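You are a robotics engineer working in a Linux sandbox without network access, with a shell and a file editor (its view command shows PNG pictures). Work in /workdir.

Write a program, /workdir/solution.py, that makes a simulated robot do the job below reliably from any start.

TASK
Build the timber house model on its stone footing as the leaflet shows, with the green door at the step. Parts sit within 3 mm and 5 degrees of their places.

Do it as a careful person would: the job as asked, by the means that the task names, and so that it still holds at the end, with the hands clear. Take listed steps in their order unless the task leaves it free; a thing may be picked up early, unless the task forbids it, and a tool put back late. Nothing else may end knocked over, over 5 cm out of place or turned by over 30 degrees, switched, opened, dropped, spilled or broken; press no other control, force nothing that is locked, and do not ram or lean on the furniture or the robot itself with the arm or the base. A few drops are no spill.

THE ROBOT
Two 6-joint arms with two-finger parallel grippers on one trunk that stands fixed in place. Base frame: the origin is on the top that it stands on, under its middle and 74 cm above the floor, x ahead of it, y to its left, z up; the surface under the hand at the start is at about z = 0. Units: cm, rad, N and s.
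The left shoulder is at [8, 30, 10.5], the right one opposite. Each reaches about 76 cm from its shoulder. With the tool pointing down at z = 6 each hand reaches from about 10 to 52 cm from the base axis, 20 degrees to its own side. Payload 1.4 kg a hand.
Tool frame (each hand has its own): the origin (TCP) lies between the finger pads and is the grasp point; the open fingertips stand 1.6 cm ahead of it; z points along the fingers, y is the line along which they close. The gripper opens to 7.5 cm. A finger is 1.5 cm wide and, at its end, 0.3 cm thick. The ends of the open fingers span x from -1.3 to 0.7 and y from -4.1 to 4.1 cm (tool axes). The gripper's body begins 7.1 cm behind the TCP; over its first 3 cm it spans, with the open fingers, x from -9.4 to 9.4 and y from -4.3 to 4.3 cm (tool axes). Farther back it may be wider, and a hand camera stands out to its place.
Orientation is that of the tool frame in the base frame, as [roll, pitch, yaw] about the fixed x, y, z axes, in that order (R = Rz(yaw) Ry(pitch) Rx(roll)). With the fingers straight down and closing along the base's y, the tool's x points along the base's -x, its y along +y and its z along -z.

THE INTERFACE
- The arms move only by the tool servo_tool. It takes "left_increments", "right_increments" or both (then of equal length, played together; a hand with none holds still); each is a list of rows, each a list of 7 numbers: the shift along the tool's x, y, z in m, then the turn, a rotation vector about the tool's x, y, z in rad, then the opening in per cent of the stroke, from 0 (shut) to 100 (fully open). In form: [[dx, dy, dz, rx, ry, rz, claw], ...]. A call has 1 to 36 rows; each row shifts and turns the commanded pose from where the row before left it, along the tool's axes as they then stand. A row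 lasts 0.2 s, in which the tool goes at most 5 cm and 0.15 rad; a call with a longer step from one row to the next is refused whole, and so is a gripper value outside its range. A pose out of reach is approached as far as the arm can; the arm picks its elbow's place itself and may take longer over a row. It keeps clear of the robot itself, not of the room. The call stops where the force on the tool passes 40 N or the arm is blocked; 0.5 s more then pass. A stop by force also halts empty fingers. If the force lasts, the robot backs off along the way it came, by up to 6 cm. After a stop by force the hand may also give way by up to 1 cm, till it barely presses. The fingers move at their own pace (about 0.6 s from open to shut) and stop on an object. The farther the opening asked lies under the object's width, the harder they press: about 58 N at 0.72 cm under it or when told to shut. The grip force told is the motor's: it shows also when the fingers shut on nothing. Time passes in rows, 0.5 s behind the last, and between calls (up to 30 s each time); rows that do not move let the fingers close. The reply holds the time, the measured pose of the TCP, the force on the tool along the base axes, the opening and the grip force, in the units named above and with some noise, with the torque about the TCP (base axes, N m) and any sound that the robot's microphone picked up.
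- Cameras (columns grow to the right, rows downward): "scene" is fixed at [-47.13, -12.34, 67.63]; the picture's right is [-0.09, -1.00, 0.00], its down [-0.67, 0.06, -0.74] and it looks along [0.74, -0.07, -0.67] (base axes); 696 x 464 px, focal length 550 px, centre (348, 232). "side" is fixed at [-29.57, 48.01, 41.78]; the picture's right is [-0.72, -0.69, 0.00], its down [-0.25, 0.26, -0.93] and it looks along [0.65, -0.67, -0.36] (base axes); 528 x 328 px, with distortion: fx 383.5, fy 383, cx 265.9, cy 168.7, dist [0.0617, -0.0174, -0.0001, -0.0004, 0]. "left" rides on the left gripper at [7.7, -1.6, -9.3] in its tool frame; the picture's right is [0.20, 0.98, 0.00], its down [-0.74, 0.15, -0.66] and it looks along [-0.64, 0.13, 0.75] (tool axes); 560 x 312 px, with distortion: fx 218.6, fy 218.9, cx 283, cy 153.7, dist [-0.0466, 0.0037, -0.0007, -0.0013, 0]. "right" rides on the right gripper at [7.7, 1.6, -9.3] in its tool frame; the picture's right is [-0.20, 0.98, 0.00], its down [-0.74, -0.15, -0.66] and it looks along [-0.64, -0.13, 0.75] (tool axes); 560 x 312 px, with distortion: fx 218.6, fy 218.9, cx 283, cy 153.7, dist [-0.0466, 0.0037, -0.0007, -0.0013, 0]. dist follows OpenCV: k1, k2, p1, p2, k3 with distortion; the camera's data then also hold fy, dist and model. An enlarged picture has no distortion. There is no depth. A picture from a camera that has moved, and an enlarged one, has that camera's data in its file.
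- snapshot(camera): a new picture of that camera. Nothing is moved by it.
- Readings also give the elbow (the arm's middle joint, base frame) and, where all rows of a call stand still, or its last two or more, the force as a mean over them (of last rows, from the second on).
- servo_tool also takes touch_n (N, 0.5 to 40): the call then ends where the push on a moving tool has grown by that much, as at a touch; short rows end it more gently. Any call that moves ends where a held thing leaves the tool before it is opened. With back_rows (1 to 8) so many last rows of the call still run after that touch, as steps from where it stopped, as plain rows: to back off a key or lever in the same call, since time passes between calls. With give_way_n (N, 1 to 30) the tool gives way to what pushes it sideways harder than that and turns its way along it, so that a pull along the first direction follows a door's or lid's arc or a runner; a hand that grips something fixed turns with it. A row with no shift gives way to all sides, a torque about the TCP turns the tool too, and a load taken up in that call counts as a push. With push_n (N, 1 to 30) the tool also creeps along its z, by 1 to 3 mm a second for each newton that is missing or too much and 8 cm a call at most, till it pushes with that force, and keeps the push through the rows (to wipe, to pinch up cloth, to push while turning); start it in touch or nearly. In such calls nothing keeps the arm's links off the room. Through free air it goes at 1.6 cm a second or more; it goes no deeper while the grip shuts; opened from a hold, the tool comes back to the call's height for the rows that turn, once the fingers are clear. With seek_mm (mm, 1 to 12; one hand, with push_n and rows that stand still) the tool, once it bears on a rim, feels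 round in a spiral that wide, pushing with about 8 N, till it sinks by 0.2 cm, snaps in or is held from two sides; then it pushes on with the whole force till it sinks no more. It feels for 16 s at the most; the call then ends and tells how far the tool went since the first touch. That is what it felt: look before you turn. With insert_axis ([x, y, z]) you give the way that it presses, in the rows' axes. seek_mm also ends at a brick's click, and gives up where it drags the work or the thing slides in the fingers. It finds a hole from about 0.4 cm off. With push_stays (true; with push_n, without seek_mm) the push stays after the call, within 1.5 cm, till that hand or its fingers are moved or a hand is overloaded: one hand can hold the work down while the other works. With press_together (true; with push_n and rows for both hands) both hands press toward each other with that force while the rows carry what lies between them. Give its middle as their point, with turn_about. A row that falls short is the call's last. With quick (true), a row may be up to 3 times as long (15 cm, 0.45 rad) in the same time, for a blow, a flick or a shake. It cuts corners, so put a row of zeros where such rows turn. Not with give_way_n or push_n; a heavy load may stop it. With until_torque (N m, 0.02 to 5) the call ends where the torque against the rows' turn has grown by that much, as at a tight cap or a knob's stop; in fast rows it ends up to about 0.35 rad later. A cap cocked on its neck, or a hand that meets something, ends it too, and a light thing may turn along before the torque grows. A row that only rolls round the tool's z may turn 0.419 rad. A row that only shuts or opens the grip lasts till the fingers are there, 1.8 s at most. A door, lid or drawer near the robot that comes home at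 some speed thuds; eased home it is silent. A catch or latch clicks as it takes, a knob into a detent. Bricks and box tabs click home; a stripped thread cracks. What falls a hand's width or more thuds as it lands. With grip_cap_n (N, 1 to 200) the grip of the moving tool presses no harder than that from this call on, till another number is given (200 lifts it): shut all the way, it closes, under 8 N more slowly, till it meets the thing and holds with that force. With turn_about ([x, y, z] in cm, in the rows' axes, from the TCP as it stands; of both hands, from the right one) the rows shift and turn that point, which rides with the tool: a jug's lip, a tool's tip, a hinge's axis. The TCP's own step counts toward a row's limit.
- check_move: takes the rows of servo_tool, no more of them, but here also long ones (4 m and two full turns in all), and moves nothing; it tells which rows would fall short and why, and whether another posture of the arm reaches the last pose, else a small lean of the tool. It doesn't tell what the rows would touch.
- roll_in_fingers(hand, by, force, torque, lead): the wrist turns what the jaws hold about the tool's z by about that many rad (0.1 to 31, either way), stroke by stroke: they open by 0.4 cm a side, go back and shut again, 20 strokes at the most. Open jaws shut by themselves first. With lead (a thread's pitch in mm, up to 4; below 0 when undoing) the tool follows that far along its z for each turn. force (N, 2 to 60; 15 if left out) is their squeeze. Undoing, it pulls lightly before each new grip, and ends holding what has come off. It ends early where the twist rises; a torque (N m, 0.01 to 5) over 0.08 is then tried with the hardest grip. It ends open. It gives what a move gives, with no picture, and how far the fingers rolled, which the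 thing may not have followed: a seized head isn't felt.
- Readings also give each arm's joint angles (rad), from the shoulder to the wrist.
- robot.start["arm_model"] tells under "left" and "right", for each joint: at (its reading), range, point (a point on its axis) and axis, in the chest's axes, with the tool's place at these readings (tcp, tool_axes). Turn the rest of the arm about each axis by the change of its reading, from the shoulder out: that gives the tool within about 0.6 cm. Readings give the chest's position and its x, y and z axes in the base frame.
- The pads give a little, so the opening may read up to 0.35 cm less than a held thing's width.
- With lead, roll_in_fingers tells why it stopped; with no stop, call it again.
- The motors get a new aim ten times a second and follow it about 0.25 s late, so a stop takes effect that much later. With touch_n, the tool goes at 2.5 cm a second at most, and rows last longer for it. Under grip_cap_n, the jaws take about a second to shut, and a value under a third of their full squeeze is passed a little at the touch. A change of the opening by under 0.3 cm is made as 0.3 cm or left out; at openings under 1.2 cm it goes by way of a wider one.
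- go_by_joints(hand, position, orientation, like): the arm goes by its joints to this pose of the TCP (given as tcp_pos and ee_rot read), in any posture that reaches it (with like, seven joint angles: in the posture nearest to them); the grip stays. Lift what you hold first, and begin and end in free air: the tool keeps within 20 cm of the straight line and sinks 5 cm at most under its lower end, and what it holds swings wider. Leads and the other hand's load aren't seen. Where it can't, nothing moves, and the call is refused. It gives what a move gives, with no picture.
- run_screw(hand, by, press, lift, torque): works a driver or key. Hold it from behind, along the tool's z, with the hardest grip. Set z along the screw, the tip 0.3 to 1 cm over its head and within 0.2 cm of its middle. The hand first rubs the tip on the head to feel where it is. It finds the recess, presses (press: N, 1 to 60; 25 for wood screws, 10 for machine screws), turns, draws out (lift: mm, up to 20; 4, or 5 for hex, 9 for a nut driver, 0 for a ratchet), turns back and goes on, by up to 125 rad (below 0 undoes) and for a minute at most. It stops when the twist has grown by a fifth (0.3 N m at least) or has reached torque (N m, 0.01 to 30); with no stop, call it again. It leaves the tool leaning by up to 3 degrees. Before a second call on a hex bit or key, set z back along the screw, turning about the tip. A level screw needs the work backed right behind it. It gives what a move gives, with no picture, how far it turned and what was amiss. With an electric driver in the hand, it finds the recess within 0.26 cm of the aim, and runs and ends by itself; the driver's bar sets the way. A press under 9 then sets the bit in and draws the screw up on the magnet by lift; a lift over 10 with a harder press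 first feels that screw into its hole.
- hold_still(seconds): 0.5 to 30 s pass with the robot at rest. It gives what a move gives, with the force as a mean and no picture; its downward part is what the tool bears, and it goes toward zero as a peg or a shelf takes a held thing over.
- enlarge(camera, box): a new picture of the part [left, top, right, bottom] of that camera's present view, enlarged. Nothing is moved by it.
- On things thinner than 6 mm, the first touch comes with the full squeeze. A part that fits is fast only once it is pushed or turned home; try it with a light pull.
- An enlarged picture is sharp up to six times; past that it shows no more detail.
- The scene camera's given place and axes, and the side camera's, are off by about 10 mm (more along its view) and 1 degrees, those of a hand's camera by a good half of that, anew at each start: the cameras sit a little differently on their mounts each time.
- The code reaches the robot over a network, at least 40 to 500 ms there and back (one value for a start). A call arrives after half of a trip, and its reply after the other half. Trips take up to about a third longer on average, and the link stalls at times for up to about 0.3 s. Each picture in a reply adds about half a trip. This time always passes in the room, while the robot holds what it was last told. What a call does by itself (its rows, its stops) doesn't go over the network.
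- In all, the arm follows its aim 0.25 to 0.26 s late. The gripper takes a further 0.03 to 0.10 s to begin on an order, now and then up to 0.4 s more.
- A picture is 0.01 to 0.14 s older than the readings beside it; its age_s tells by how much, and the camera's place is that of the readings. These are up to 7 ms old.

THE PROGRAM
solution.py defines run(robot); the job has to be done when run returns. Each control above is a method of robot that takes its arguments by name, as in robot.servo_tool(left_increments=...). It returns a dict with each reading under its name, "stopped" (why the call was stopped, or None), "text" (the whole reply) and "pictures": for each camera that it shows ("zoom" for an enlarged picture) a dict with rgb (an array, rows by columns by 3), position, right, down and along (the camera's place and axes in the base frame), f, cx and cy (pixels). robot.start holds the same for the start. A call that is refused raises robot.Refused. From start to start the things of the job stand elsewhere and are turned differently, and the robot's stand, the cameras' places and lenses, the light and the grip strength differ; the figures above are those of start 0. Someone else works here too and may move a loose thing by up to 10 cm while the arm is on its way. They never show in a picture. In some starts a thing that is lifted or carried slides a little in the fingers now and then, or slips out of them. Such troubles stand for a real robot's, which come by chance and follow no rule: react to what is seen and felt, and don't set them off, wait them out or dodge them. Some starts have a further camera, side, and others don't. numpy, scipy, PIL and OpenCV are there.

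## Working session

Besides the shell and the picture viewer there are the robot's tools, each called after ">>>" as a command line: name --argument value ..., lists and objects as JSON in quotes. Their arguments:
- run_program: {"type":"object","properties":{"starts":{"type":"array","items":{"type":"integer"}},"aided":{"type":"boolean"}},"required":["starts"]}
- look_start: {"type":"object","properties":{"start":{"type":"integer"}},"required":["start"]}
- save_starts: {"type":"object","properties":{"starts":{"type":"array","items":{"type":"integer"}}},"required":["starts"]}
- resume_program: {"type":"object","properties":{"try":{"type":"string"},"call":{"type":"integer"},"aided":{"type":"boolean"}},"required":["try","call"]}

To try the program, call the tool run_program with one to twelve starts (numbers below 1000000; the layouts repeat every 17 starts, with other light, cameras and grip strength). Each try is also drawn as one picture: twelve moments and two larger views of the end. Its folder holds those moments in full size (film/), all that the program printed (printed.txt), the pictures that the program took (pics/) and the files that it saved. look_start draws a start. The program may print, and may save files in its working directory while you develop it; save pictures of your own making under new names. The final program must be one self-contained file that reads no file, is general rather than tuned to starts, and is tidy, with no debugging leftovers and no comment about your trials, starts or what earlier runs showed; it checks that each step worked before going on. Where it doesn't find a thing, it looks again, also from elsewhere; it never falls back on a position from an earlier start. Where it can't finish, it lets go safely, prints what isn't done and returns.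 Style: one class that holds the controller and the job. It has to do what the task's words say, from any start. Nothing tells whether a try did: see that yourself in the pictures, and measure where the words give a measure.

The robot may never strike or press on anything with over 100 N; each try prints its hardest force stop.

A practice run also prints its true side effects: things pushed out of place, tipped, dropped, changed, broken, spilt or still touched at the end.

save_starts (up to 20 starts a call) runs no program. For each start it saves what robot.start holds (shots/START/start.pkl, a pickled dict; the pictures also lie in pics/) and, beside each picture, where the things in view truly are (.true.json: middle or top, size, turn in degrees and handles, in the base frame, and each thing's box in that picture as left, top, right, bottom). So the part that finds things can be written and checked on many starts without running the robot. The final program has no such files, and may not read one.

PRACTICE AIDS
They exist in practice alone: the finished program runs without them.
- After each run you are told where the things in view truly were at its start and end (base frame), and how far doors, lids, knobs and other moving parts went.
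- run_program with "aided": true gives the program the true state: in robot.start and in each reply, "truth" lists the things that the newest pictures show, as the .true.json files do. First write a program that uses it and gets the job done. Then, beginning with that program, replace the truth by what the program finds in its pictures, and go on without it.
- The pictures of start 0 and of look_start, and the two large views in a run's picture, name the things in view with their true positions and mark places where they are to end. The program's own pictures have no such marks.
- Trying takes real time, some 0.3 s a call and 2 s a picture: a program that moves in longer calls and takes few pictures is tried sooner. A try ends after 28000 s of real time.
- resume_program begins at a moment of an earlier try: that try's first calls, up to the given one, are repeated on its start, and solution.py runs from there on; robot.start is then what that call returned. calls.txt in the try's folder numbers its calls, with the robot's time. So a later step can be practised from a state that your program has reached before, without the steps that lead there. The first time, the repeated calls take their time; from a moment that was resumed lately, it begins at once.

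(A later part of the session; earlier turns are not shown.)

```bash
cd /workdir && cat src/f_plan.py src/g_job.py
```

```text
    # ------------------------------------------------------------ choosing grasps

    def rise(self, thing, pose, grasps):
        """How far above each grasp the fingers are clear of the thing at this pose."""
        tips = (pose @ grasps @ [*TIP, 1])[..., 2]
        return np.maximum(apply(pose, thing.shape.corners)[:, 2].max() - tips + HOVER, 3.5)

    def grasps(self, thing):
        """The ways to hold a thing; where it is held, that one as it truly is."""
        part = PARTS[thing.kind]
        poses, square = part.grasps.copy(), part.square.copy()
        for arm in self.arms:
            if arm.held is thing:
                poses[arm.grasp], square[arm.grasp] = inv(thing.local), True
        return poses, square

    def ease(self, arm, thing, pose, fitting=False):
        """For each grasp, how easily the arm comes straight down to the thing at this pose; -inf where it can't.

        Fitting, the thing comes down with the hand into its place on the house.
        """
        part, (grasps, square) = PARTS[thing.kind], self.grasps(thing)
        tools, worth = pose @ grasps, np.full(len(grasps), -np.inf)
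        usable = np.flatnonzero((np.abs(tools[:, 2, 1]) < 0.25) & (tools[:, 2, 2] < 0.1) & (square | (not fitting)))
        usable = usable[joint_room(inverse(inv(self.shoulder(arm)) @ tools[usable])) > -0.1]
        if not len(usable):
            return worth
        tools = tools[usable]
        top = np.maximum(self.rise(thing, pose, grasps[usable]), fitting * (part.passes + HOVER))
        heights = np.linspace(0, 1, 4)[:, None] * top
        heights[1] = part.enters + 0.4 if fitting else 1.5
        angles = self.solve(arm, shift(z=heights) @ tools)
        lean = np.linalg.norm((self.shoulder(arm) @ forward(angles) - tools)[..., :3, :3], axis=(2, 3)) / np.sqrt(2)
        room = joint_room(self.readings_for(arm, angles)).min(0)
        reached = (room > 0.03) & (lean[:2].max(0) < 0.02) & (lean[3] < 0.35)
        scene = self.scene([thing]) + [(thing.shape, pose)]
        clear = np.zeros(len(tools))
        for width in set(part.widths[usable[reached]]):
            some = reached & (part.widths[usable] == width)
            clear[some] = self.clearance(arm, angles[:, some].reshape(-1, 6), min(width + LEEWAY, STROKE), scene,
                                         alone=True).reshape(4, -1).min(0)
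        reach = np.linalg.norm(tools[:, :2, 3] - arm.shoulder[:2, 3], axis=1)
        worth[usable] = np.where(clear > 0.3, 5 * np.minimum(room, 0.2) + 2 * np.minimum(clear, 0.9) - 3 * lean[3]
                                 - 1.5 * tools[:, 2, 2] - 0.01 * reach, -np.inf)
        return worth - part.drawbacks

    def eases(self, thing, pose, fitting=False):
        return np.concatenate([self.ease(arm, thing, pose, fitting) for arm in self.arms])

    def picks(self, thing):
        """The same for taking the thing from where it is; in a hand, it has its grasp."""
        if not any(arm.held is thing for arm in self.arms):
            return self.eases(thing, self.pose(thing))
        indices = np.arange(len(PARTS[thing.kind].grasps))
        return np.concatenate([np.where((indices == arm.grasp) & (arm.held is thing), 0, -np.inf) for arm in self.arms])

    def make_plan(self, thing, worths, parent, goal):
        part, best = PARTS[thing.kind], worths.argmax()
        arm, index = divmod(best, len(part.grasps))
        return Record(thing=thing, arm=self.arms[arm], index=index, grasp=self.grasps(thing)[0][index],
                      width=part.widths[index], parent=parent, goal=goal, worth=worths[best])

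    def free_spots(self, thing, count):
        """Poses for a thing on free parts of the table: upright, or as it lies now."""
        lying = shift(*-self.pose(thing)[:2, 3]) @ self.pose(thing)
        rests = [np.eye(4)] if lying[2, 2] > 0.95 else [np.eye(4), lying]
        x, y, yaw = self.random.uniform([0, -50, 0], [55, 50, 2 * np.pi], (40 * count, 3)).T
        spots = shift(x, y) @ turn(2, yaw) @ np.resize(rests, (len(x), 4, 4))
        points = apply(spots, thing.shape.skin[::3])
        inside = (points[..., :2] @ self.bounds[:, :2].T + self.bounds[:, 2] < -OVERHANG).all((1, 2))
        near = np.abs(np.hypot(x - 6, 30 - np.abs(y)) - 33) < 13
        spots, points = spots[inside & near], points[inside & near]
        to_mast = np.linalg.norm(points[..., :2], axis=-1).min(1) - 8
        room = np.minimum(distance(self.scene([thing]), points).min(1), to_mast)
        return spots[np.argsort(-np.minimum(room, 5) + self.random.random(len(room)))][:count]

    def choose(self, things, place):
        """The next move that brings one of the things to its place, or to a spot from where it gets there."""
        footing, sample = self.things[0], things[0]
        goals = place @ PARTS[sample.kind].turns
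        picks = [self.picks(thing) for thing in things]
        fits = [[self.eases(thing, self.pose(footing) @ goal, True) for goal in goals] for thing in things]
        plans = [self.make_plan(thing, pick + fit, footing, goal)
                 for thing, pick, own in zip(things, picks, fits) for fit, goal in zip(own, goals)]
        for count in (0, 30, 100):
            for thing, pick, own in zip(things, picks, fits):
                if count and np.isfinite(pick).any():
                    spots = [*self.free_spots(thing, count), *thing.spots]
                    stops = np.array([self.eases(thing, spot) for spot in spots])
                    onward = (stops + np.max(own, axis=0)).max(1)
                    further = np.array([((stops + stop).max(1) + onward).max() for stop in stops]) - 12
                    plans += [self.make_plan(thing, pick + stop + rest - 12, None, spot)
                              for spot, stop, rest in zip(spots, stops, np.maximum(onward, further))]
            best = max(plans, key=lambda plan: plan.worth)
            if np.isfinite(best.worth):
                best.thing.spots = [] if best.parent else [best.goal]
                return best
        raise RuntimeError(f"no grasp brings the {sample.kind} to its place")

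    # ------------------------------------------------------------ handling

    def see(self, views):
        """Fit what is known to the views. Things that do not show as they should are left out, and noted."""
        if not views:
            return
        held = [arm.held for arm in self.arms if arm.held]
        for thing in held:
            self.doubt(thing, 0.3 * IN_HAND)
        before = self.belief()
        self.fit(views)
        astray = [thing for thing in self.all_but(held) if thing.match < 0.32 - 2.5 / max(thing.shown, 1)]
        loose = [thing for thing in held if thing.shown > 5 and thing.match < 0.7]
        if not astray and not loose:
            return
        print('   doubt', [(t.kind, round(float(t.shown)), round(float(t.match), 2)) for t in astray + loose])  # DEBUG
        supports = [thing.shown * (thing.match - 0.45) for thing in loose]
        self.restore(before)
        self.fit(views, self.all_but(astray + loose))
        for thing, support in zip(loose, supports):
            self.follow(thing, views, support)
        for thing in astray:
            thing.sure = False

    def follow(self, thing, views, support):
        """Fit a held part to the views, as having slid in the fingers where that has clearly more support."""
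        arm, before = thing.parent, self.belief()
        down = -unit(self.pose(arm)[2, :3] * [1, 0, 1])
        guesses = [(thing.kind, shift(*TIP) @ turn(1, angle * DEG) @ shift(*(way * down - TIP)) @ thing.local)
                   for way in (-0.8, 0, 0.8, 1.6, 2.4) for angle in (-26, -13, 0, 13, 26)]
        outcomes = self.try_out(thing, guesses, views, SLID, arm)
        print('   follow', round(support, 1), outcomes and (round(outcomes[0][0], 1), to_twist(thing.local @ inv(guesses[7][1])).round(2)))  # DEBUG
        if not outcomes or outcomes[0][0] < support + 1.5 + 0.05 * thing.shown:
            self.restore(before)
            self.fit(views, [thing])

    def pick(self, plan):
        arm, thing = plan.arm, plan.thing

        def target(height):
            return shift(z=height) @ self.pose(thing) @ plan.grasp

        def check(views):
            self.see(views)
            print('   hover', round(thing.shown, 1), round(thing.match, 2))  # DEBUG
            if not thing.sure or (thing.shown > 4 and thing.match < 0.3 - 0.1 * self.troubles):
                thing.sure = False
                raise RuntimeError(f"the {thing.kind} is not where it was")

        rise = self.rise(thing, self.pose(thing), plan.grasp)
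        self.make_way(arm, self.solve(arm, np.array([target(rise), self.pose(plan.parent) @ plan.goal @ plan.grasp])))
        self.set_gap(arm, plan.width + LEEWAY)
        self.travel(arm, self.solve(arm, target(rise)))
        self.doubt(thing, 0.3 * thing.spread)
        check([self.overview(camera) for camera in (arm, *self.fixed)])
        for _ in range(2):
            check(self.close_ups(self.outline(thing), [arm]))
            self.steer(arm, target(rise - 1.2), TIP + [[0, 0, 0], [3, 0, 0]], 0.15)
        thing.sure = False
        self.plumb(arm, target(0))
        self.set_gap(arm, 0, grip_cap_n=GRIP_FORCE)
        print('   picked', round((self.pose(arm) - target(0))[2, 3], 2), arm.stance.gap)  # DEBUG
        if abs(arm.stance.gap + 0.05 - plan.width) > 0.25:
            self.set_gap(arm, max(plan.width, arm.stance.gap) + LEEWAY)
            raise RuntimeError(f"the {thing.kind} is not gripped")
        self.take_hold(plan)
        self.withdraw(arm, rise)
        self.see(self.close_ups(self.outline(thing), [arm, *self.fixed], 2.5))
        self.withdraw(arm)

    def take_hold(self, plan):
        """The pads have squared and centred the part."""
        arm, thing = plan.arm, plan.thing
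        local = shift(*-TIP) @ inv(self.pose(arm)) @ self.pose(thing)
        axis = np.abs(plan.grasp[:3, 1]).argmax()
        skew = np.cross(local[:3, axis] * np.sign(local[1, axis]), [0, 1, 0])
        local = from_twist(np.r_[0, 0, 0, skew]) @ local
        local[1, 3] -= (local @ plan.grasp @ [*TIP, 1])[1]
        self.attach(thing, arm, shift(*TIP) @ local, IN_HAND + np.r_[0, 0, 0, 0.5 * np.abs(skew)])
        arm.held, arm.grasp, thing.sure, thing.step = thing, plan.index, True, None

    def misfit(self, plan):
        """How far the corners of the part's foot are aside from their places and above them, and how it is turned."""
        foot, pose, goal = self.foot(plan.thing), self.pose(plan.thing), self.pose(plan.parent) @ plan.goal
        offsets = apply(pose, foot) - apply(goal, foot)
        return Record(aside=np.linalg.norm(offsets[:, :2], axis=1).max(), above=offsets[:, 2].mean(),
                      turned=angle_of(inv(goal) @ pose))

    def foot(self, thing):
        return block(*0.8 * thing.shape.high[:2], 0, 0)[::2]

    def place(self, plan):
        arm, thing, part = plan.arm, plan.thing, PARTS[plan.thing.kind]
        passes, enters = (part.passes, part.enters) if plan.parent else (1, 0)

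        def target(height):
            return shift(z=height) @ self.pose(plan.parent) @ plan.goal @ inv(thing.local)

        def points(height):
            skin = apply(self.pose(plan.parent) @ plan.goal, thing.shape.skin)
            skin = skin[skin[:, 2] < skin[:, 2].min() + 5]
            return np.vstack([skin + [0, 0, height], skin * [1, 1, 0] + [0, 0, skin[:, 2].min() + enters - 1]])

        def check():
            self.see(self.close_ups(points(self.misfit(plan).above), self.cameras.values(), 1.5))
            misfit, slide = self.misfit(plan), shift(*-TIP) @ thing.local @ plan.grasp @ shift(*TIP)
            print('   misfit', np.round([misfit.aside, misfit.above, misfit.turned / DEG], 2), round(thing.shown, 1), round(thing.match, 2), arm.force)  # DEBUG
            if misfit.above > enters - 0.5:
                if not self.things[0].sure:
                    raise RuntimeError("the footing is not where it was")
                if thing.match < 0.25:
                    raise RuntimeError(f"the {thing.kind} is not seen in the hand")
                if np.linalg.norm(slide[:3, 3]) > 0.7 or angle_of(slide) > 6 * DEG:
                    raise RuntimeError(f"the {thing.kind} has slid in the fingers")
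            return misfit

        def line_up(height):
            for attempt in range(5):
                self.steer(arm, target(height), apply(thing.local, self.foot(thing)), 0.08 if plan.parent else 0.2)
                if check().aside < (0.11 + 0.02 * attempt if plan.parent else 0.6):
                    return
            raise RuntimeError(f"the {thing.kind} does not line up")

        def sink(height):
            self.plumb(arm, target(height))
            misfit = check()
            stuck = misfit.above > height + 0.45 or misfit.turned > 5 * DEG
            if stuck and (misfit.above > enters - 0.5 or self.troubles < 2):
                raise RuntimeError(f"the {thing.kind} does not go in")
            return misfit

        self.make_way(arm, self.solve(arm, target(np.array([0, passes + HOVER]))))
        self.travel(arm, self.solve(arm, target(passes + HOVER)))
        arm.sinks = np.arange(0, passes + HOVER + 2, 2.5)
        self.face(self.other(arm), points(enters + 0.4), [self.eye(arm)], [thing], 35)
        arm.sinks = [0]
        for member in self.family(self.things[0]):
            self.doubt(member, 0.1 * member.spread)
        self.see([self.overview(camera) for camera in self.arms])
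        check()
        if passes > enters + 1:
            line_up(passes + 0.5)
        if passes <= enters + 1 or sink(enters + 0.4).aside > 0.13:
            line_up(enters + 0.4)
        for height in (enters - 0.9, enters - 2.2):
            if height > 0.05:
                sink(max(height, 0.25))
        sink(-0.1)
        self.release(plan)

    def release(self, plan):
        arm, thing = plan.arm, plan.thing
        pose = self.pose(thing)
        arm.held, thing.spots = None, []
        if plan.parent:
            self.attach(thing, plan.parent, shift(z=max(self.misfit(plan).above, 0) / 2) @ plan.goal, SET_DOWN)
        else:
            self.attach(thing, None, shift(*(pose - plan.goal)[:2, 3]) @ plan.goal, ON_TABLE)
        self.set_gap(arm, plan.width + LEEWAY)
        self.withdraw(arm, self.rise(thing, pose, inv(pose) @ self.pose(arm)))
        self.see(self.close_ups(self.outline(thing), self.cameras.values()))
        thing.sure = thing.sure and thing.match > 0.45
        print('   released', to_twist(inv(plan.goal) @ thing.local).round(2), round(thing.shown, 1), round(thing.match, 2))  # DEBUG

    # ------------------------------------------------------------ the job

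    def undone(self):
        """The steps whose part does not sit in its place. A part that was seen to sit there gets more leeway."""
        steps = []
        for step, (kind, place) in enumerate(STEPS):
            for thing in self.of_kind(kind):
                off = shift(*-thing.shape.middle) @ inv(self.pose(self.things[0]) @ place @ PARTS[kind].turns)
                off = off @ self.pose(thing) @ shift(*thing.shape.middle)
                error = np.maximum(np.linalg.norm(off[:, :3, 3], axis=1) / 0.25, angle_of(off) / (4.2 * DEG)).min()
                if thing.parent is self.things[0] and error < (2 if thing.step == step else 1):
                    thing.step = step
                    break
                if thing.step == step:
                    thing.step = None
            else:
                steps.append((kind, place))
        return steps

    def advance(self):
        """Make the next move. Returns whether one was left to make."""
        self.review()
        steps = self.undone()
        if not steps:
            return False
        things = [arm.held for arm in self.arms if arm.held]
        things = things or [thing for thing in self.of_kind(steps[0][0]) if thing.step is None]
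        plan = self.choose(things, next(place for kind, place in steps if kind == things[0].kind))
        print('PLAN', len(steps), plan.thing.kind, 'place' if plan.arm.held else 'pick', plan.arm.name, round(plan.worth, 1), self.pose(plan.thing)[:3, 3].round(1), 'direct' if plan.parent else plan.goal[:2, 3].round(0))  # DEBUG
        if plan.arm.held:
            self.place(plan)
        else:
            self.pick(plan)
        return True

    def recover(self):
        """After a trouble: note what has slipped out of the fingers, and get the hands clear."""
        self.take_readings(self.robot.hold_still(seconds=1))
        self.headroom = -np.inf
        for stance in self.stances:
            self.remove(stance)
        for arm in self.arms:
            arm.sinks = [0]
            if arm.held and arm.stance.gap < EMPTY:
                thing, arm.held = arm.held, None
                self.attach(thing, None, self.pose(thing), FALLING)
                thing.sure = False
        for arm in self.arms:
            self.withdraw(arm)

    def build(self):
        self.survey()
        for _ in range(100):
            try:
                if self.troubles:
                    self.recover()
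                if not self.advance():
                    break
                self.troubles = 0
            except (RuntimeError, self.robot.Refused) as trouble:
                print('TROUBLE', trouble)  # DEBUG
                self.troubles += 1
                if self.troubles > 5:
                    raise
        for arm in self.arms:
            self.make_way(arm, self.angles(arm))
```

```bash
cd /workdir && cat exp/dbg.py dev.py ed.py lg mk py; ls exp runs /tmp/*.py
```

```text
# ======================================================================== development wrapper
import time, pickle, traceback, builtins
np.set_printoptions(precision=2, suppress=True, linewidth=200)
NAMES = {'stone footing': 'footing', 'corner post': 'post', 'wall plate': 'plate', 'house leaflet': 'leaflet'}


LOG = open('log.txt', 'w', buffering=1)


def print(*a): builtins.print(*a, file=LOG)


def draw(b, view, sc=1.5):
    im = cv2.resize(view.rgb[..., ::-1].copy(), None, fx=sc, fy=sc, interpolation=cv2.INTER_CUBIC)
    if not b.things: return im
    P = b.viewpoint(view.camera, view.stance)[0]
    e = edge_points(view, b.scene(seen_from=P), range(len(b.things)), 1)
    if len(e.points) < 2: return im
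    lk, pl = edge_profiles(view, e, 1); s = (lk * np.exp(-.5 * (pl / 1.1) ** 2)).max(1)
    for u, g in zip(e.pixels, s):
        cv2.circle(im, tuple(((u + .5) * sc * 8 - 4).astype(int)), 8, (0, 255, 0) if g > .35 else (0, 255, 255) if g > .12 else (255, 0, 255), -1, cv2.LINE_AA, 3)
    return im


class Spy:
    def __init__(s, robot):
        s._r, s.calls, s.truth, s.clock = robot, 0, {}, 0
        s.start, s.Refused = robot.start, robot.Refused

    def __getattr__(s, name):
        def call(**k):
            r = getattr(s._r, name)(**k); s.calls += 1; s.clock = r.get('clock', s.clock)
            if r.get('stopped'): print('   STOPPED', r['stopped'], '|', r['text'][:600].replace('\n', ' ; '))
            for word in ('thud', 'click', 'crack', 'sound', 'heard'):
                if word in r['text'].lower(): print('   SOUND', [l for l in r['text'].split('\n') if word in l.lower()]); break
            if name == 'enlarge': s.seen += r.get('truth') or []
            return r
        return call
    seen = []


class Dev(HouseBuilder):
    shots, depth, surveying = 0, 0, True

    def save(s, views, tag):
        if not views: return
        ims = [cv2.resize(draw(s, v), (840, 468 if v.rgb.shape[1] == 560 else 540)) for v in views[:4]]
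        ims = [np.pad(i, ((0, 540 - len(i)), (0, 0), (0, 0))) for i in ims]
        if len(ims) == 3: ims.append(0 * ims[0])
        im = np.vstack([np.hstack(ims[k:k + 2]) for k in range(0, len(ims), 2)])
        s.shots += 1; cv2.imwrite('d%03d_%s.jpg' % (s.shots, tag), im, [1, 80]); return s.shots

    def see(s, views):
        HouseBuilder.see(s, views)
        if views: n = s.save(views, 'fit'); print('      [d%s c%d]' % (n, s.robot.calls), s.compare())

    def try_out(s, thing, guesses, views, *a):
        s.depth += 1; out = HouseBuilder.try_out(s, thing, guesses, views, *a); s.depth -= 1
        if s.headroom < 20 and len(views) < 8 and (not s.surveying or out): print('      [d%s]' % s.save(views[-4:], 'try'), s.compare([thing]))
        return out

    def compare(s, things=None):
        """estimate against truth, relative to the footing where that was seen"""
        seen, s.robot.seen = s.robot.seen, []
        for t in seen:
            if 'footing' in t['name']: s.F = shift(*t['centre'][:2]) @ turn(2, t['yaw'] * DEG)
        if not seen or not hasattr(s, 'F'): return ''
        G = s.F @ inv(s.pose(s.things[0])); out = []
        for t in things or [getattr(s, 'current', None)]:
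            c = [x for x in seen if t and NAMES.get(x['name'], x['name']) == t.kind]
            if not c: continue
            P = G @ s.pose(t); m = (P @ [*t.shape.middle, 1])[:3]
            x = min(c[::-1], key=lambda x: np.linalg.norm(x['centre'] - m))
            sym = {'post': 360, 'chimney': 90}.get(t.kind, 180)
            out.append('err %s yaw %.0f tilt %.1f/%s' % (m - x['centre'], (np.arctan2(P[1, 0], P[0, 0]) / DEG - x['yaw'] + sym / 2) % sym - sym / 2, np.arccos(min(P[2, 2], 1)) / DEG, x['tilt']))
        return ' '.join(out)

    def survey(s):
        log, enl = [], s.enlarge

        def enlarge(camera, area):
            v = enl(camera, area); log.append(dict(cam=camera.name, tag='%d.0' % len(log), rgb=v.rgb, focal=v.focal, centre=v.centre, stances=[dict(vars(a.stance)) for a in s.arms])); return v
        s.enlarge = enlarge
        try: HouseBuilder.survey(s)
        finally:
            del s.enlarge; pickle.dump(log, open('log.pkl', 'wb')); pickle.dump(dict(s.robot.start), open('start.pkl', 'wb'))
        s.surveying = False
        print('FOUND', [(t.kind, s.pose(t)[:2, 3].round(1).tolist()) for t in s.things])

    def pick(s, plan):
        s.current = plan.thing; return HouseBuilder.pick(s, plan)

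    def advance(s):
        print('=== call', s.robot.calls, 'clock %.0f cpu %.0f' % (s.robot.clock, time.process_time()))
        if s.robot.calls > 1500: raise ValueError('too long')
        return HouseBuilder.advance(s)

    def recover(s):
        s.total = getattr(s, 'total', 0) + 1
        if s.total > 10: raise ValueError('too many troubles')
        return HouseBuilder.recover(s)


def run(robot):
    b = Dev(Spy(robot))
    try:
        b.build()
    except Exception:
        print(traceback.format_exc()); builtins.print(traceback.format_exc()[-150:])
    builtins.print('END troubles', getattr(b, 'total', 0), 'call', b.robot.calls, 'clock %.0f cpu %.0f' % (b.robot.clock, time.process_time()))
"""development helpers (not part of the solution)"""
import sys,pickle,json,time,glob,os
sys.path.insert(0,'/workdir'); from mont import mont
def load(parts='abcdefg'):
    src=''.join(open(f).read() for f in sorted(glob.glob('/workdir/src/[%s]_*.py'%parts)))
    d='/tmp/sol%d'%os.getpid(); os.makedirs(d,exist_ok=True); open(d+'/sol.py','w').write(src); sys.path.insert(0,d); import sol; return sol
S=load(); globals().update({k:v for k,v in vars(S).items() if not k.startswith('__')})
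np.set_printoptions(precision=2,suppress=True,linewidth=170)
NAMES={'stone footing':'footing','corner post':'post','wall plate':'plate','house leaflet':'leaflet'}
def truth_world(things):
    W=[]
    for t in things:
        k=NAMES.get(t['name'],t['name'])
        if k not in SHAPES: continue
        if k=='post' and t['centre'][2]<2: continue
        W.append((k,shift(*t['centre'][:2],0.6*k.endswith('wall'))@turn(2,t['yaw']*DEG)))
    w=[T for k,T in W if k.endswith('wall')]
    if len(w)==4: W.append(('rack',shift(*np.mean([T[:2,3] for T in w],0))@frame(w[0][:3,:3].T)))
    return W
def layout(n): return truth_world(json.load(open(f'/workdir/shots/{n%17}/pics/000_scene.true.json'))['things'])
def draw(b,view,sc=2,mask=False):
    im=cv2.resize(view.rgb[...,::-1].copy(),None,fx=sc,fy=sc,interpolation=cv2.INTER_CUBIC)
    if mask:
        cs,_=cv2.findContours((view.robot_depth<900).astype(np.uint8),cv2.RETR_LIST,cv2.CHAIN_APPROX_NONE); cv2.polylines(im,[(c*sc).astype(np.int32) for c in cs],True,(255,128,0),1)
    if not b.things: return im
    P=b.viewpoint(view.camera,view.stance)[0]; e=edge_points(view,b.scene(seen_from=P),range(len(b.things)),1)
    if len(e.points)<2: return im
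    lk,pl=edge_profiles(view,e,1); s=(lk*np.exp(-.5*(pl/1.1)**2)).max(1)
    for u,g in zip(e.pixels,s): cv2.circle(im,tuple(((u+.5)*sc*8-4).astype(int)),8,(0,255,0) if g>.35 else (0,255,255) if g>.12 else (255,0,255),-1,cv2.LINE_AA,3)
    return im
def old_log(run,tags=None):
    L=pickle.load(open(f'/workdir/runs/{run}/log.pkl','rb')); n=int(run.split('start')[1])
    st=pickle.load(open(f'/workdir/shots/{n}/start.pkl' if os.path.exists(f'/workdir/shots/{n}') else f'/workdir/shots/{n%17}/start.pkl','rb'))
    b=HouseBuilder(Record(start=st)); V=[]
    for e in L:
        if e['cam'] not in('left','right') or (tags and not tags(e)): continue
        for a in b.arms: a.aim=inverse(inv(a.shoulder)@e['cmd'][a.name])
        b.take_readings(e['read']); V.append(b.make_view(b.cameras[e['cam']],e['pic'])); V[-1].tag=e['cam'][0]+e['tag']
    return b,V,n
def start_of(n): return pickle.load(open(f'/workdir/shots/{n}/start.pkl','rb'))
def new_log(run,tags=None):
    L=pickle.load(open(f'/workdir/runs/{run}/log.pkl','rb')); n=int(run.split('start')[1])
    b=HouseBuilder(Record(start=pickle.load(open(f'/workdir/runs/{run}/start.pkl','rb')) if os.path.exists(f'/workdir/runs/{run}/start.pkl') else start_of(n))); V=[]
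    for e in L:
        if tags and not tags(e): continue
        for a,s in zip(b.arms,e['stances']): a.stance=Record(**s)
        V.append(b.make_view(b.cameras[e['cam']],dict(rgb=e['rgb'],f=e['focal'],cx=e['centre'][0]+.5,cy=e['centre'][1]+.5))); V[-1].tag=e['cam'][0]+e['tag']
    return b,V,n
SYM={'post':90,'chimney':90,'footing':360,'leaflet':360}
def report(b,n):
    W=layout(n); F=[T for k,T in W if k=='footing'][0]; G=F@inv(b.pose(b.things[0])); out=[]
    for t in b.things:
        c=[T for k,T in W if k==t.kind]
        P=G@b.pose(t)
        if not c: out.append('%s@%s'%(t.kind,P[:2,3].round(0))); continue
        T=min(c,key=lambda T:np.linalg.norm(T[:3,3]-P[:3,3])); s=SYM.get(t.kind,180)
        d=inv(T)@P; yaw=(np.arctan2(d[1,0],d[0,0])/DEG+s/2)%s-s/2
        e=np.linalg.norm(d[:2,3]); out.append('%s %.1f/%.0f%s'%(t.kind[:6],e,yaw,' BAD' if e>.8 or abs(yaw)>12 else ''))
    miss=[k for k in STOCK if len(b.of_kind(k))<STOCK[k]]
    print(n,'|'.join(out),'MISSING' if miss else '',miss,'gauge',to_twist(G)[[0,1,5]])
def edit(p, *pairs):
    s=open(p).read()
    for a,b in pairs:
        if isinstance(a,tuple):
            i=s.index(a[0]); j=s.index(a[1],i) if a[1] else len(s); s=s[:i]+b+s[j:]
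        else:
            assert s.count(a)==1,(p,a,s.count(a)); s=s.replace(a,b)
    open(p,'w').write(s)
#!/bin/bash
# lg RUN : compact log after the survey
sed -n '/FOUND/,$p' /workdir/runs/$1/log.txt | grep -v -E "steered" | awk '/^ +\[d/{d=$0; sub(/^ +/,"",d); next} {print $0, d; d=""}' | cut -c1-${2:-200}
#!/bin/bash
cd /workdir; cat src/*.py exp/dbg.py > solution.py; python3 -m pyflakes solution.py 2>/dev/null; python3 -c "import ast;ast.parse(open('solution.py').read())"
#!/bin/bash
cd /workdir; PYTHONPATH=$PYTHONPATH:/workdir OMP_NUM_THREADS=1 OPENBLAS_NUM_THREADS=1 exec python "$@"
/tmp/m.py
/tmp/p1.py
/tmp/p2.py
/tmp/p3.py
/tmp/p4.py
/tmp/sol.py
/tmp/t.py
/tmp/t1.py
/tmp/t2.py
/tmp/t3.py
/tmp/t4.py
/tmp/t5.py
/tmp/t6.py
/tmp/t7.py
/tmp/t8.py
/tmp/t9.py

exp:
body.py
cad0.py
cal0.py
cal1.py
cal2.py
cal3.pkl
cal3.py
cal4.py
cal5.py
col.py
dbg.py
drv.py
e1.py
e10.py
e2.py
e3.py
e4.py
e5.py
e6.py
e7.py
e8.py
e9.py
fitcad.py
fitcad2.py
freecam.py
grip.py
kin.py
leaf.py
par.json
regress.py
t.py
vis0.py

runs:
002_start5
004_start5
005_start10
005_start5
005_start7
006_start5
007_start13
007_start15
007_start5
007_start8
008_start13
008_start5
008_start8
009_start8
010_start17
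010_start18
010_start19
010_start20
010_start21
010_start23
010_start26
010_start28
010_start31
010_start32
011_start18
011_start21
012_start21
013_start17
013_start18
013_start31
013_start32
014_start34
014_start35
014_start37
014_start42
014_start48
014_start49
015_start18
016_start18
017_start22
017_start3
018_start14
018_start15
018_start17
018_start2
018_start3
018_start8
```

```bash
cd /workdir && ls runs/018_start14 | head -30; ls runs/018_start14/pics | wc -l; grep -n "study" runs/018_start14/log.txt | head -30; ./lg 018_start14 220 | head -60
```

```text
calls.txt
d001_try.jpg
d002_try.jpg
d003_try.jpg
d004_try.jpg
d005_try.jpg
d006_try.jpg
d007_try.jpg
d008_fit.jpg
d009_fit.jpg
d010_fit.jpg
d011_fit.jpg
d012_fit.jpg
d013_fit.jpg
d014_fit.jpg
d015_fit.jpg
d016_fit.jpg
d017_fit.jpg
d018_fit.jpg
d019_fit.jpg
d020_fit.jpg
d021_fit.jpg
d022_fit.jpg
d023_fit.jpg
d024_fit.jpg
d025_fit.jpg
d026_fit.jpg
d027_fit.jpg
d028_fit.jpg
d029_fit.jpg
594
39:   study post 2 27.2 [25.  23.7 19.6] 0.96
41:   study post 2 28.3 [22.8 22.6 16.6] 0.97
43:   study post 2 26.1 [25.3 18.  16. ] 0.83
45:   study post 3 34.1 [31.1 25.  22. ] 0.81
47:   study post 2 15.6 [12.2 10.4  8.2] 0.78
48:   study chimney 2 [] [] 0.77
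53:   study chimney 3 19.2 [] 0.84
90:   study leaflet 2 31.1 [] 0.94
120:   study leaflet 2 35.4 [] 0.95
195:   study rack 2 47.4 [] 0.69
FOUND [('footing', [29.6, -12.5]), ('roof', [66.2, -29.2]), ('plate', [28.7, -33.6]), ('ridge beam', [26.2, -44.3]), ('plate', [41.8, -36.3]), ('leaflet', [47.9, 0.5]), ('rack', [9.6, 7.3]), ('end wall', [14.8, 0.8]), ('
=== call 80 clock 282 cpu 117 
PLAN 15 post pick right 7.9 [ 11.5 -18.4   0. ] direct 
   hover 26.7 0.9 [d8 c85] err [-0.09  0.09 -0.  ] yaw 0 tilt 0.0/0
   hover 24.3 0.92 [d9 c86] err [-0.08  0.08 -0.  ] yaw -0 tilt 0.0/0
   hover 23.7 0.96 [d10 c88] err [-0.08  0.09 -0.  ] yaw -0 tilt 0.0/0
   picked -0.07 1.94 
=== call 94 clock 310 cpu 121 [d11 c94] err [-0.04  0.    0.06] yaw -0 tilt 1.0/1
PLAN 15 post place right 3.9 [ 11.5 -18.4   6.7] direct 
   doubt [('leaflet', 13, 0.04)] [d12 c98] err [-0.02  0.03  0.04] yaw -0 tilt 0.4/0
   misfit [0.34 2.95 0.92] 23.3 0.9 [-0.1 -1.4  0.2] [d13 c101] err [-0.03  0.06  0.05] yaw -0 tilt 0.3/0
   doubt [('leaflet', 10, -0.04)] 
   misfit [0.14 1.6  0.62] 22.0 0.88 [0.1 1.1 0.9] [d14 c106] err [-0.02  0.09  0.1 ] yaw -0 tilt 0.4/0
   doubt [('leaflet', 10, -0.03)] 
   misfit [0.03 1.55 0.13] 22.1 0.9 [ 0.2 -0.6  0.3] [d15 c111] err [-0.02  0.05  0.05] yaw -0 tilt 0.1/1
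   misfit [0.05 0.4  0.16] 10.5 0.84 [-0.6 -0.4  1. ] [d16 c115] err [-0.05  0.07  0.1 ] yaw -0 tilt 0.1/1
   misfit [0.02 0.06 0.23] 10.0 0.83 [-0.2 -0.8  3.2] [d17 c119] err [-0.07  0.07  0.06] yaw -0 tilt 0.2/1
   doubt [('leaflet', 13, 0.08)] 
   released [-0.01 -0.03  0.02  0.   -0.   -0.01] 52.8 0.96 [d18 c124] err [-0.03  0.1   0.02] yaw 0 tilt 0.2/0
=== call 124 clock 358 cpu 127 
REVIEW leaflet [48.   0.5  0. ] 
   study leaflet 2 31.1 [] 0.94 
   -> True [47.8  0.5  0. ] [-0.  0.  1.] 
PLAN 14 post pick right 8.0 [ 1.9 -8.6  0. ] direct 
   hover 23.0 0.91 [d19 c139] err [ 0.04  0.11 -0.  ] yaw -1 tilt 0.0/0
   hover 28.5 0.83 [d20 c140] err [ 0.03  0.11 -0.  ] yaw -0 tilt 0.0/0
   hover 24.7 0.91 [d21 c142] err [ 0.03  0.11 -0.  ] yaw -0 tilt 0.0/0
   picked -0.13 1.96 
=== call 148 clock 418 cpu 131 [d22 c148] err [0.02 0.05 0.01] yaw 0 tilt 0.7/1
PLAN 14 post place right 3.8 [ 2.  -8.5  6.7] direct 
   misfit [0.49 3.12 0.77] 36.2 0.92 [-0.6 -1.2 -0.1] [d24 c155] err [0.   0.02 0.12] yaw -0 tilt 0.6/1
   misfit [0.08 1.82 0.38] 34.5 0.87 [0.7 0.2 0.5] [d25 c161] err [0.02 0.02 0.12] yaw -0 tilt 0.3/0
   misfit [0.04 0.28 0.41] 15.6 0.91 [-0.6  0.4  0.9] [d26 c165] err [-0.    0.    0.08] yaw 0 tilt 0.4/0
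   misfit [0.05 0.08 0.28] 14.9 0.89 [-0.7  0.9  2.8] [d27 c169] err [-0.   -0.01  0.08] yaw 0 tilt 0.3/0
   doubt [('leaflet', 15, 0.15)] 
   released [-0.03  0.04  0.02 -0.    0.    0.  ] 69.2 0.82 [d28 c174] err [-0.    0.06  0.02] yaw 0 tilt 0.1/0
=== call 174 clock 463 cpu 136 
REVIEW leaflet [47.9  0.5  0. ] 
   study leaflet 2 35.4 [] 0.95 
   -> True [47.9  0.4  0. ] [-0.  0.  1.] 
PLAN 13 post pick right 8.0 [  0.6 -17.1   0. ] direct 
   hover 24.2 0.85 [d29 c189] err [-0.04  0.04 -0.01] yaw 91 tilt 0.0/0
   hover 21.8 0.86 [d30 c190] err [-0.04  0.04 -0.01] yaw 90 tilt 0.0/0
   hover 17.6 0.82 [d31 c192] err [-0.04  0.04 -0.01] yaw 90 tilt 0.0/0
   picked -0.07 1.94 
=== call 198 clock 523 cpu 139 [d32 c198] err [0.01 0.03 0.07] yaw 90 tilt 0.6/1
PLAN 13 post place right 3.9 [  0.6 -17.1   5.3] direct 
   misfit [0.39 3.04 0.62] 53.2 0.83 [-1.   0.5 -1.3] [d34 c206] err [-0.08  0.03  0.04] yaw 90 tilt 0.1/0
   misfit [0.07 1.53 0.57] 54.2 0.8 [ 0.  -1.   0.9] [d35 c211] err [0.01 0.05 0.03] yaw 90 tilt 0.3/0
   misfit [0.05 0.12 0.56] 32.9 0.83 [-0.3  0.   0.3] [d36 c216] err [0.01 0.06 0.02] yaw 90 tilt 0.3/0
   misfit [0.03 0.   0.46] 32.7 0.79 [ 0.8 -0.5  4.6] [d37 c221] err [-0.06  0.08  0.  ] yaw 90 tilt 0.3/0
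   released [ 0.01  0.02  0.    0.    0.   -0.01] 86.1 0.88 [d38 c227] err [-0.08  0.    0.  ] yaw 90 tilt 0.1/0
=== call 227 clock 563 cpu 143 
PLAN 12 post pick right 7.9 [ -2.5 -11.6   0. ] direct 
   hover 33.2 0.79 [d39 c233] err [ 0.03  0.08 -0.  ] yaw -0 tilt 0.0/0
   hover 21.8 0.93 [d40 c234] err [ 0.03  0.09 -0.  ] yaw -0 tilt 0.0/0
   hover 20.6 0.94 [d41 c236] err [ 0.03  0.09 -0.  ] yaw -0 tilt 0.0/0
   picked -0.07 1.96 
   doubt [('post', 39, 0.68)] 
   follow 9.1 (np.float64(10.5), array([ 0.03, -0.03, -0.11, -0.01, -0.01,  0.  ])) [d42] err [0.07 0.03 0.  ] yaw -0 tilt 0.3/1
```

```bash
cd /workdir && cat /tmp/t3.py; cat /tmp/p1.py; sed -n 325,337p src/a_math.py; grep -n "SHAPES = \|FALLEN = " -A2 src/a_math.py; sed -n 255,272p src/a_math.py
```

```text
from dev import *
for run in sys.argv[1:]:
    b,V,n=new_log(run); V=V[2*run.startswith('014'):]; k=len(b.cameras)+2
    for v in V:
        if v.camera.name in('left','right'): b.keep(v)
    t=time.time(); b.register(V[:k]); b.register(V[k:k+2]); b.register(V[k+2:k+4])
    for v in V[k+4:]: b.checked_fit([v])
    T=b.trusted(V); print(len(V),len(T)); b.find_missing(V); report(b,n); print(time.time()-t)
    print('SUPPORT',[(t.kind,round(float(getattr(t,'support',0)),1)) for t in b.things])
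    mont([draw(b,v,1,True) for v in V[k-4:]],f'v/s{n}.png',4,.75)
from dev import *
def world(n):
    b=HouseBuilder(Record(start=start_of(n)))
    W=layout(n); W.sort(key=lambda w:w[0]!='footing')
    for k,T in W: b.add_thing(k,T)
    if n%17==14: b.add_thing('chimney',shift(56,-46))
    if n%17==0: b.add_thing('post',shift(-7.4,-19.5)@turn(2,-59*DEG)@fallen_rests('post')[0])
    b.headroom=-np.inf; b.mark_bounds(); return b
if __name__=='__main__':
  for n in map(int,sys.argv[1:]):
    b=world(n); out=[]; t=time.time()
    for kind,place in STEPS:
        free=[t for t in b.of_kind(kind) if t.goal is None]
        if not free: out.append('??'); continue
        for k in range(4):
            try: p=b.choose(free,place)
            except RuntimeError: out.append(kind[:2]+' NONE'); th=free[0]; break
            th=p.thing; out.append('%s %s %.1f t%.0f'%(kind[:2] if p.parent else kind[:2].upper()+str(p.goal[:2,3].round(0)),p.arm.name[0],p.worth,np.arccos(-(b.pose(th)@p.grasp)[2,2])/DEG))
            if p.parent: break
            b.attach(th,None,p.goal,ON_TABLE)
        b.attach(th,b.things[0],place,ON_TABLE); th.goal=place
    print(n,[k for k in b.missing()],'|'.join(out),'%.0fs'%(time.time()-t))
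FALLEN = {"gable": [(1, 99.7)], "roof": [(0, 136.6), (1, 90), (0, 180)], "footing": [], "leaflet": [],
          "rack": [], "full rack": []}


def fallen_rests(kind):
    """The ways in which a thing can lie when it does not stand upright."""
    shape = SHAPES[kind]
    tipped = [turn(axis, angle * DEG) @ shift(*-shape.middle) for axis, angle in FALLEN.get(kind, [(0, 90)])]
    return [shift(z=-apply(pose, shape.corners)[:, 2].min()) @ pose for pose in tipped]


def lookalikes(kind, pose):
    """The pose, and others that the paints alone do not tell from it."""
324:SHAPES = {kind: make_shape(kind) for kind in SOLIDS}
325:FALLEN = {"gable": [(1, 99.7)], "roof": [(0, 136.6), (1, 90), (0, 180)], "footing": [], "leaflet": [],
326-          "rack": [], "full rack": []}
327-

SLOTS = (-8.25, -2.75, 2.75, 8.25)
SOLIDS = {  # each thing as convex solids with their paints; the origin is the middle of its foot
    "footing": footing_solids(),
    "post": post_solids(),
    "end wall": wall_solids(3.425, 1.115, 0),
    "window wall": wall_solids(5.425, 1.0, -2.33, 2.33),
    "door wall": wall_solids(5.425, 1.12, -3.2, 3.2) + [(block(1.41, 0.305, 0.01, 5.36), GREY),
                                                        (block(1.1, 0.31, 0.02, 5.05), GREEN)],
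    "plate": [(block(7.6, 0.985, 0, 1), PINE)] + [(rod(x, (-0.005, 0.41), (1.005, 0.41)), BLACK)
                                                  for x in (-6, 6)],
    "gable": gable_solids(),
    "ridge beam": [(block(7.8, 0.6, 0.62, 2), PINE), (block(5.55, 0.6, 0, 0.62), PINE),
                   (block(0.4, 0.4, 2, 5.2), PINE)],
    "roof": roof_solids(),
    "chimney": [(block(1.1, 1.1, 0, 3), WHITE), (block(0.46, 0.46, -0.005, 3.005), BLACK)],
    "rack": rack_solids(),
    "full rack": rack_solids() + [(box(-3.425, 3.425, y - 0.3, y + 0.3, 0.6, 7.1), RED) for y in SLOTS],
```

View /workdir/runs/018_start14/d004_try.jpg

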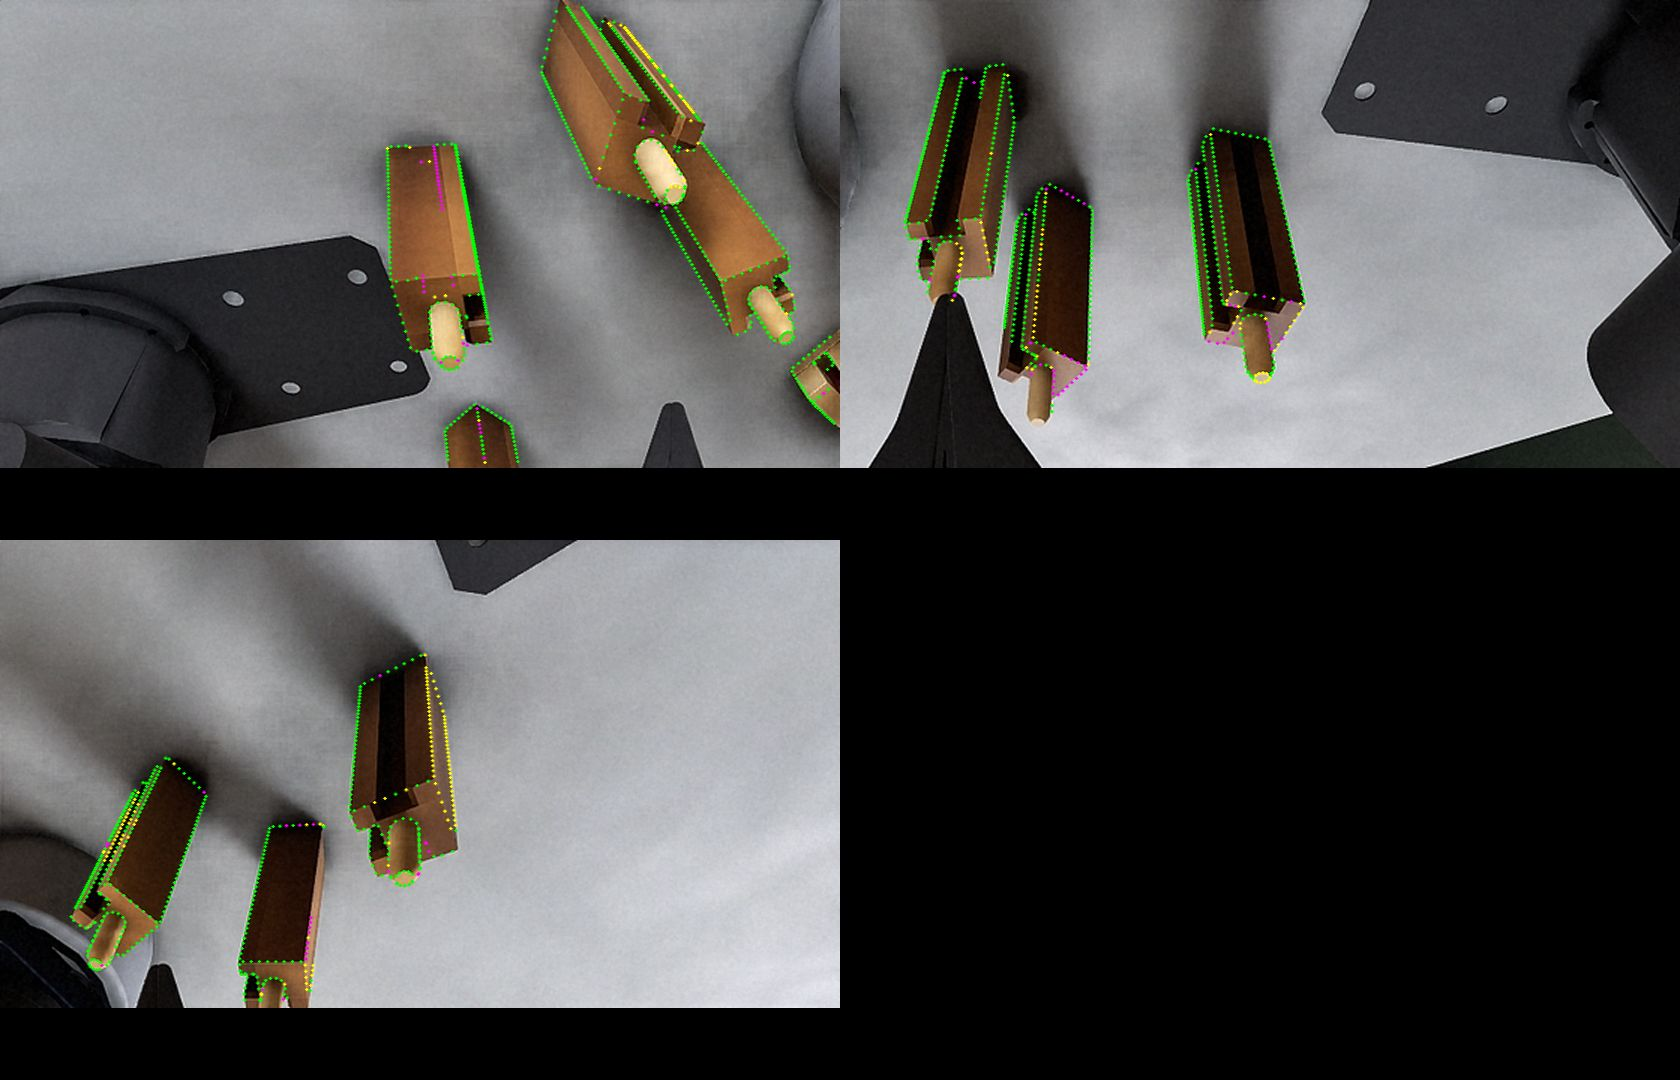

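View /workdir/runs/018_start14/d030_fit.jpg

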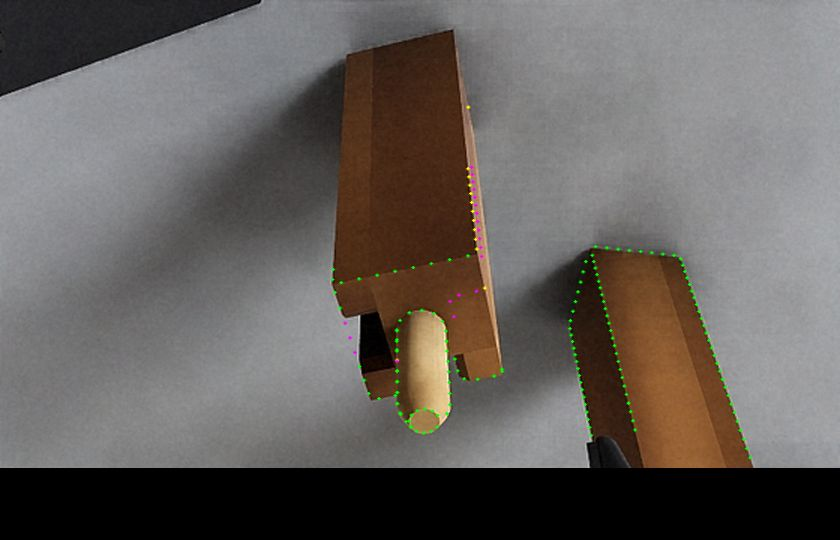

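```bash
cd /workdir && sed -n '/FOUND/,$p' runs/018_start2/log.txt | cut -c1-220 | tail -42; tail -22 runs/018_start2/calls.txt | cut -c1-330
```

```text
      [d42 c247] err [-0.08 -0.08  0.  ] yaw -0 tilt 0.0/0
   hover 18.9 0.7
      steered 7.43 [ -58.  -81.   76.  291. -156.  147.]
      [d43 c254] err [-0.08 -0.07  0.  ] yaw -0 tilt 0.0/0
   hover 17.9 0.71
      steered 7.45 [ -57.  -84.   82.  286. -157.  143.]
TROUBLE row 2 steps farther than a row can; nothing moved
TROUBLE row 1 steps farther than a row can; nothing moved
TROUBLE row 1 steps farther than a row can; nothing moved
TROUBLE row 1 steps farther than a row can; nothing moved
TROUBLE row 1 steps farther than a row can; nothing moved
TROUBLE row 1 steps farther than a row can; nothing moved
Traceback (most recent call last):
  File "solution.py", line 1923, in run
    b.build()
    ~~~~~~~^^
  File "solution.py", line 1804, in build
    self.recover()
    ~~~~~~~~~~~~^^
  File "solution.py", line 1917, in recover
    return HouseBuilder.recover(s)
           ~~~~~~~~~~~~~~~~~~~~^^^
  File "solution.py", line 1797, in recover
    self.withdraw(arm)
    ~~~~~~~~~~~~~^^^^^
  File "solution.py", line 1074, in withdraw
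    self.plumb(arm, poses[best])
    ~~~~~~~~~~^^^^^^^^^^^^^^^^^^
  File "solution.py", line 1062, in plumb
    self.play(arm, aims, **({"touch_n": TOUCH_FORCE} if height > 0 else {}))
    ~~~~~~~~~^^^^^^^^^^^^^^^^^^^^^^^^^^^^^^^^^^^^^^^^^^^^^^^^^^^^^^^^^^^^^^^
  File "solution.py", line 899, in play
    reply = self.robot.servo_tool(**{arm.name + "_increments": rows}, **options)
  File "solution.py", line 1848, in call
    r = getattr(s._r, name)(**k); s.calls += 1; s.clock = r.get('clock', s.clock)
Refused: row 1 steps farther than a row can; nothing moved

244 500.7 s enlarge
245 500.9 s enlarge
246 501.1 s enlarge
247 501.5 s enlarge
248 505.1 s servo_tool
249 505.9 s servo_tool
250 506.8 s servo_tool
251 507.6 s servo_tool
252 508.4 s servo_tool
253 509.2 s servo_tool
254 509.4 s enlarge
255 510.6 s servo_tool
256 511.5 s servo_tool
257 512.3 s servo_tool
258 513.1 s servo_tool
259 514.0 s servo_tool
260 514.8 s servo_tool
261 516.5 s hold_still
262 518.2 s hold_still
263 520.0 s hold_still
264 521.9 s hold_still
265 523.6 s hold_still
```

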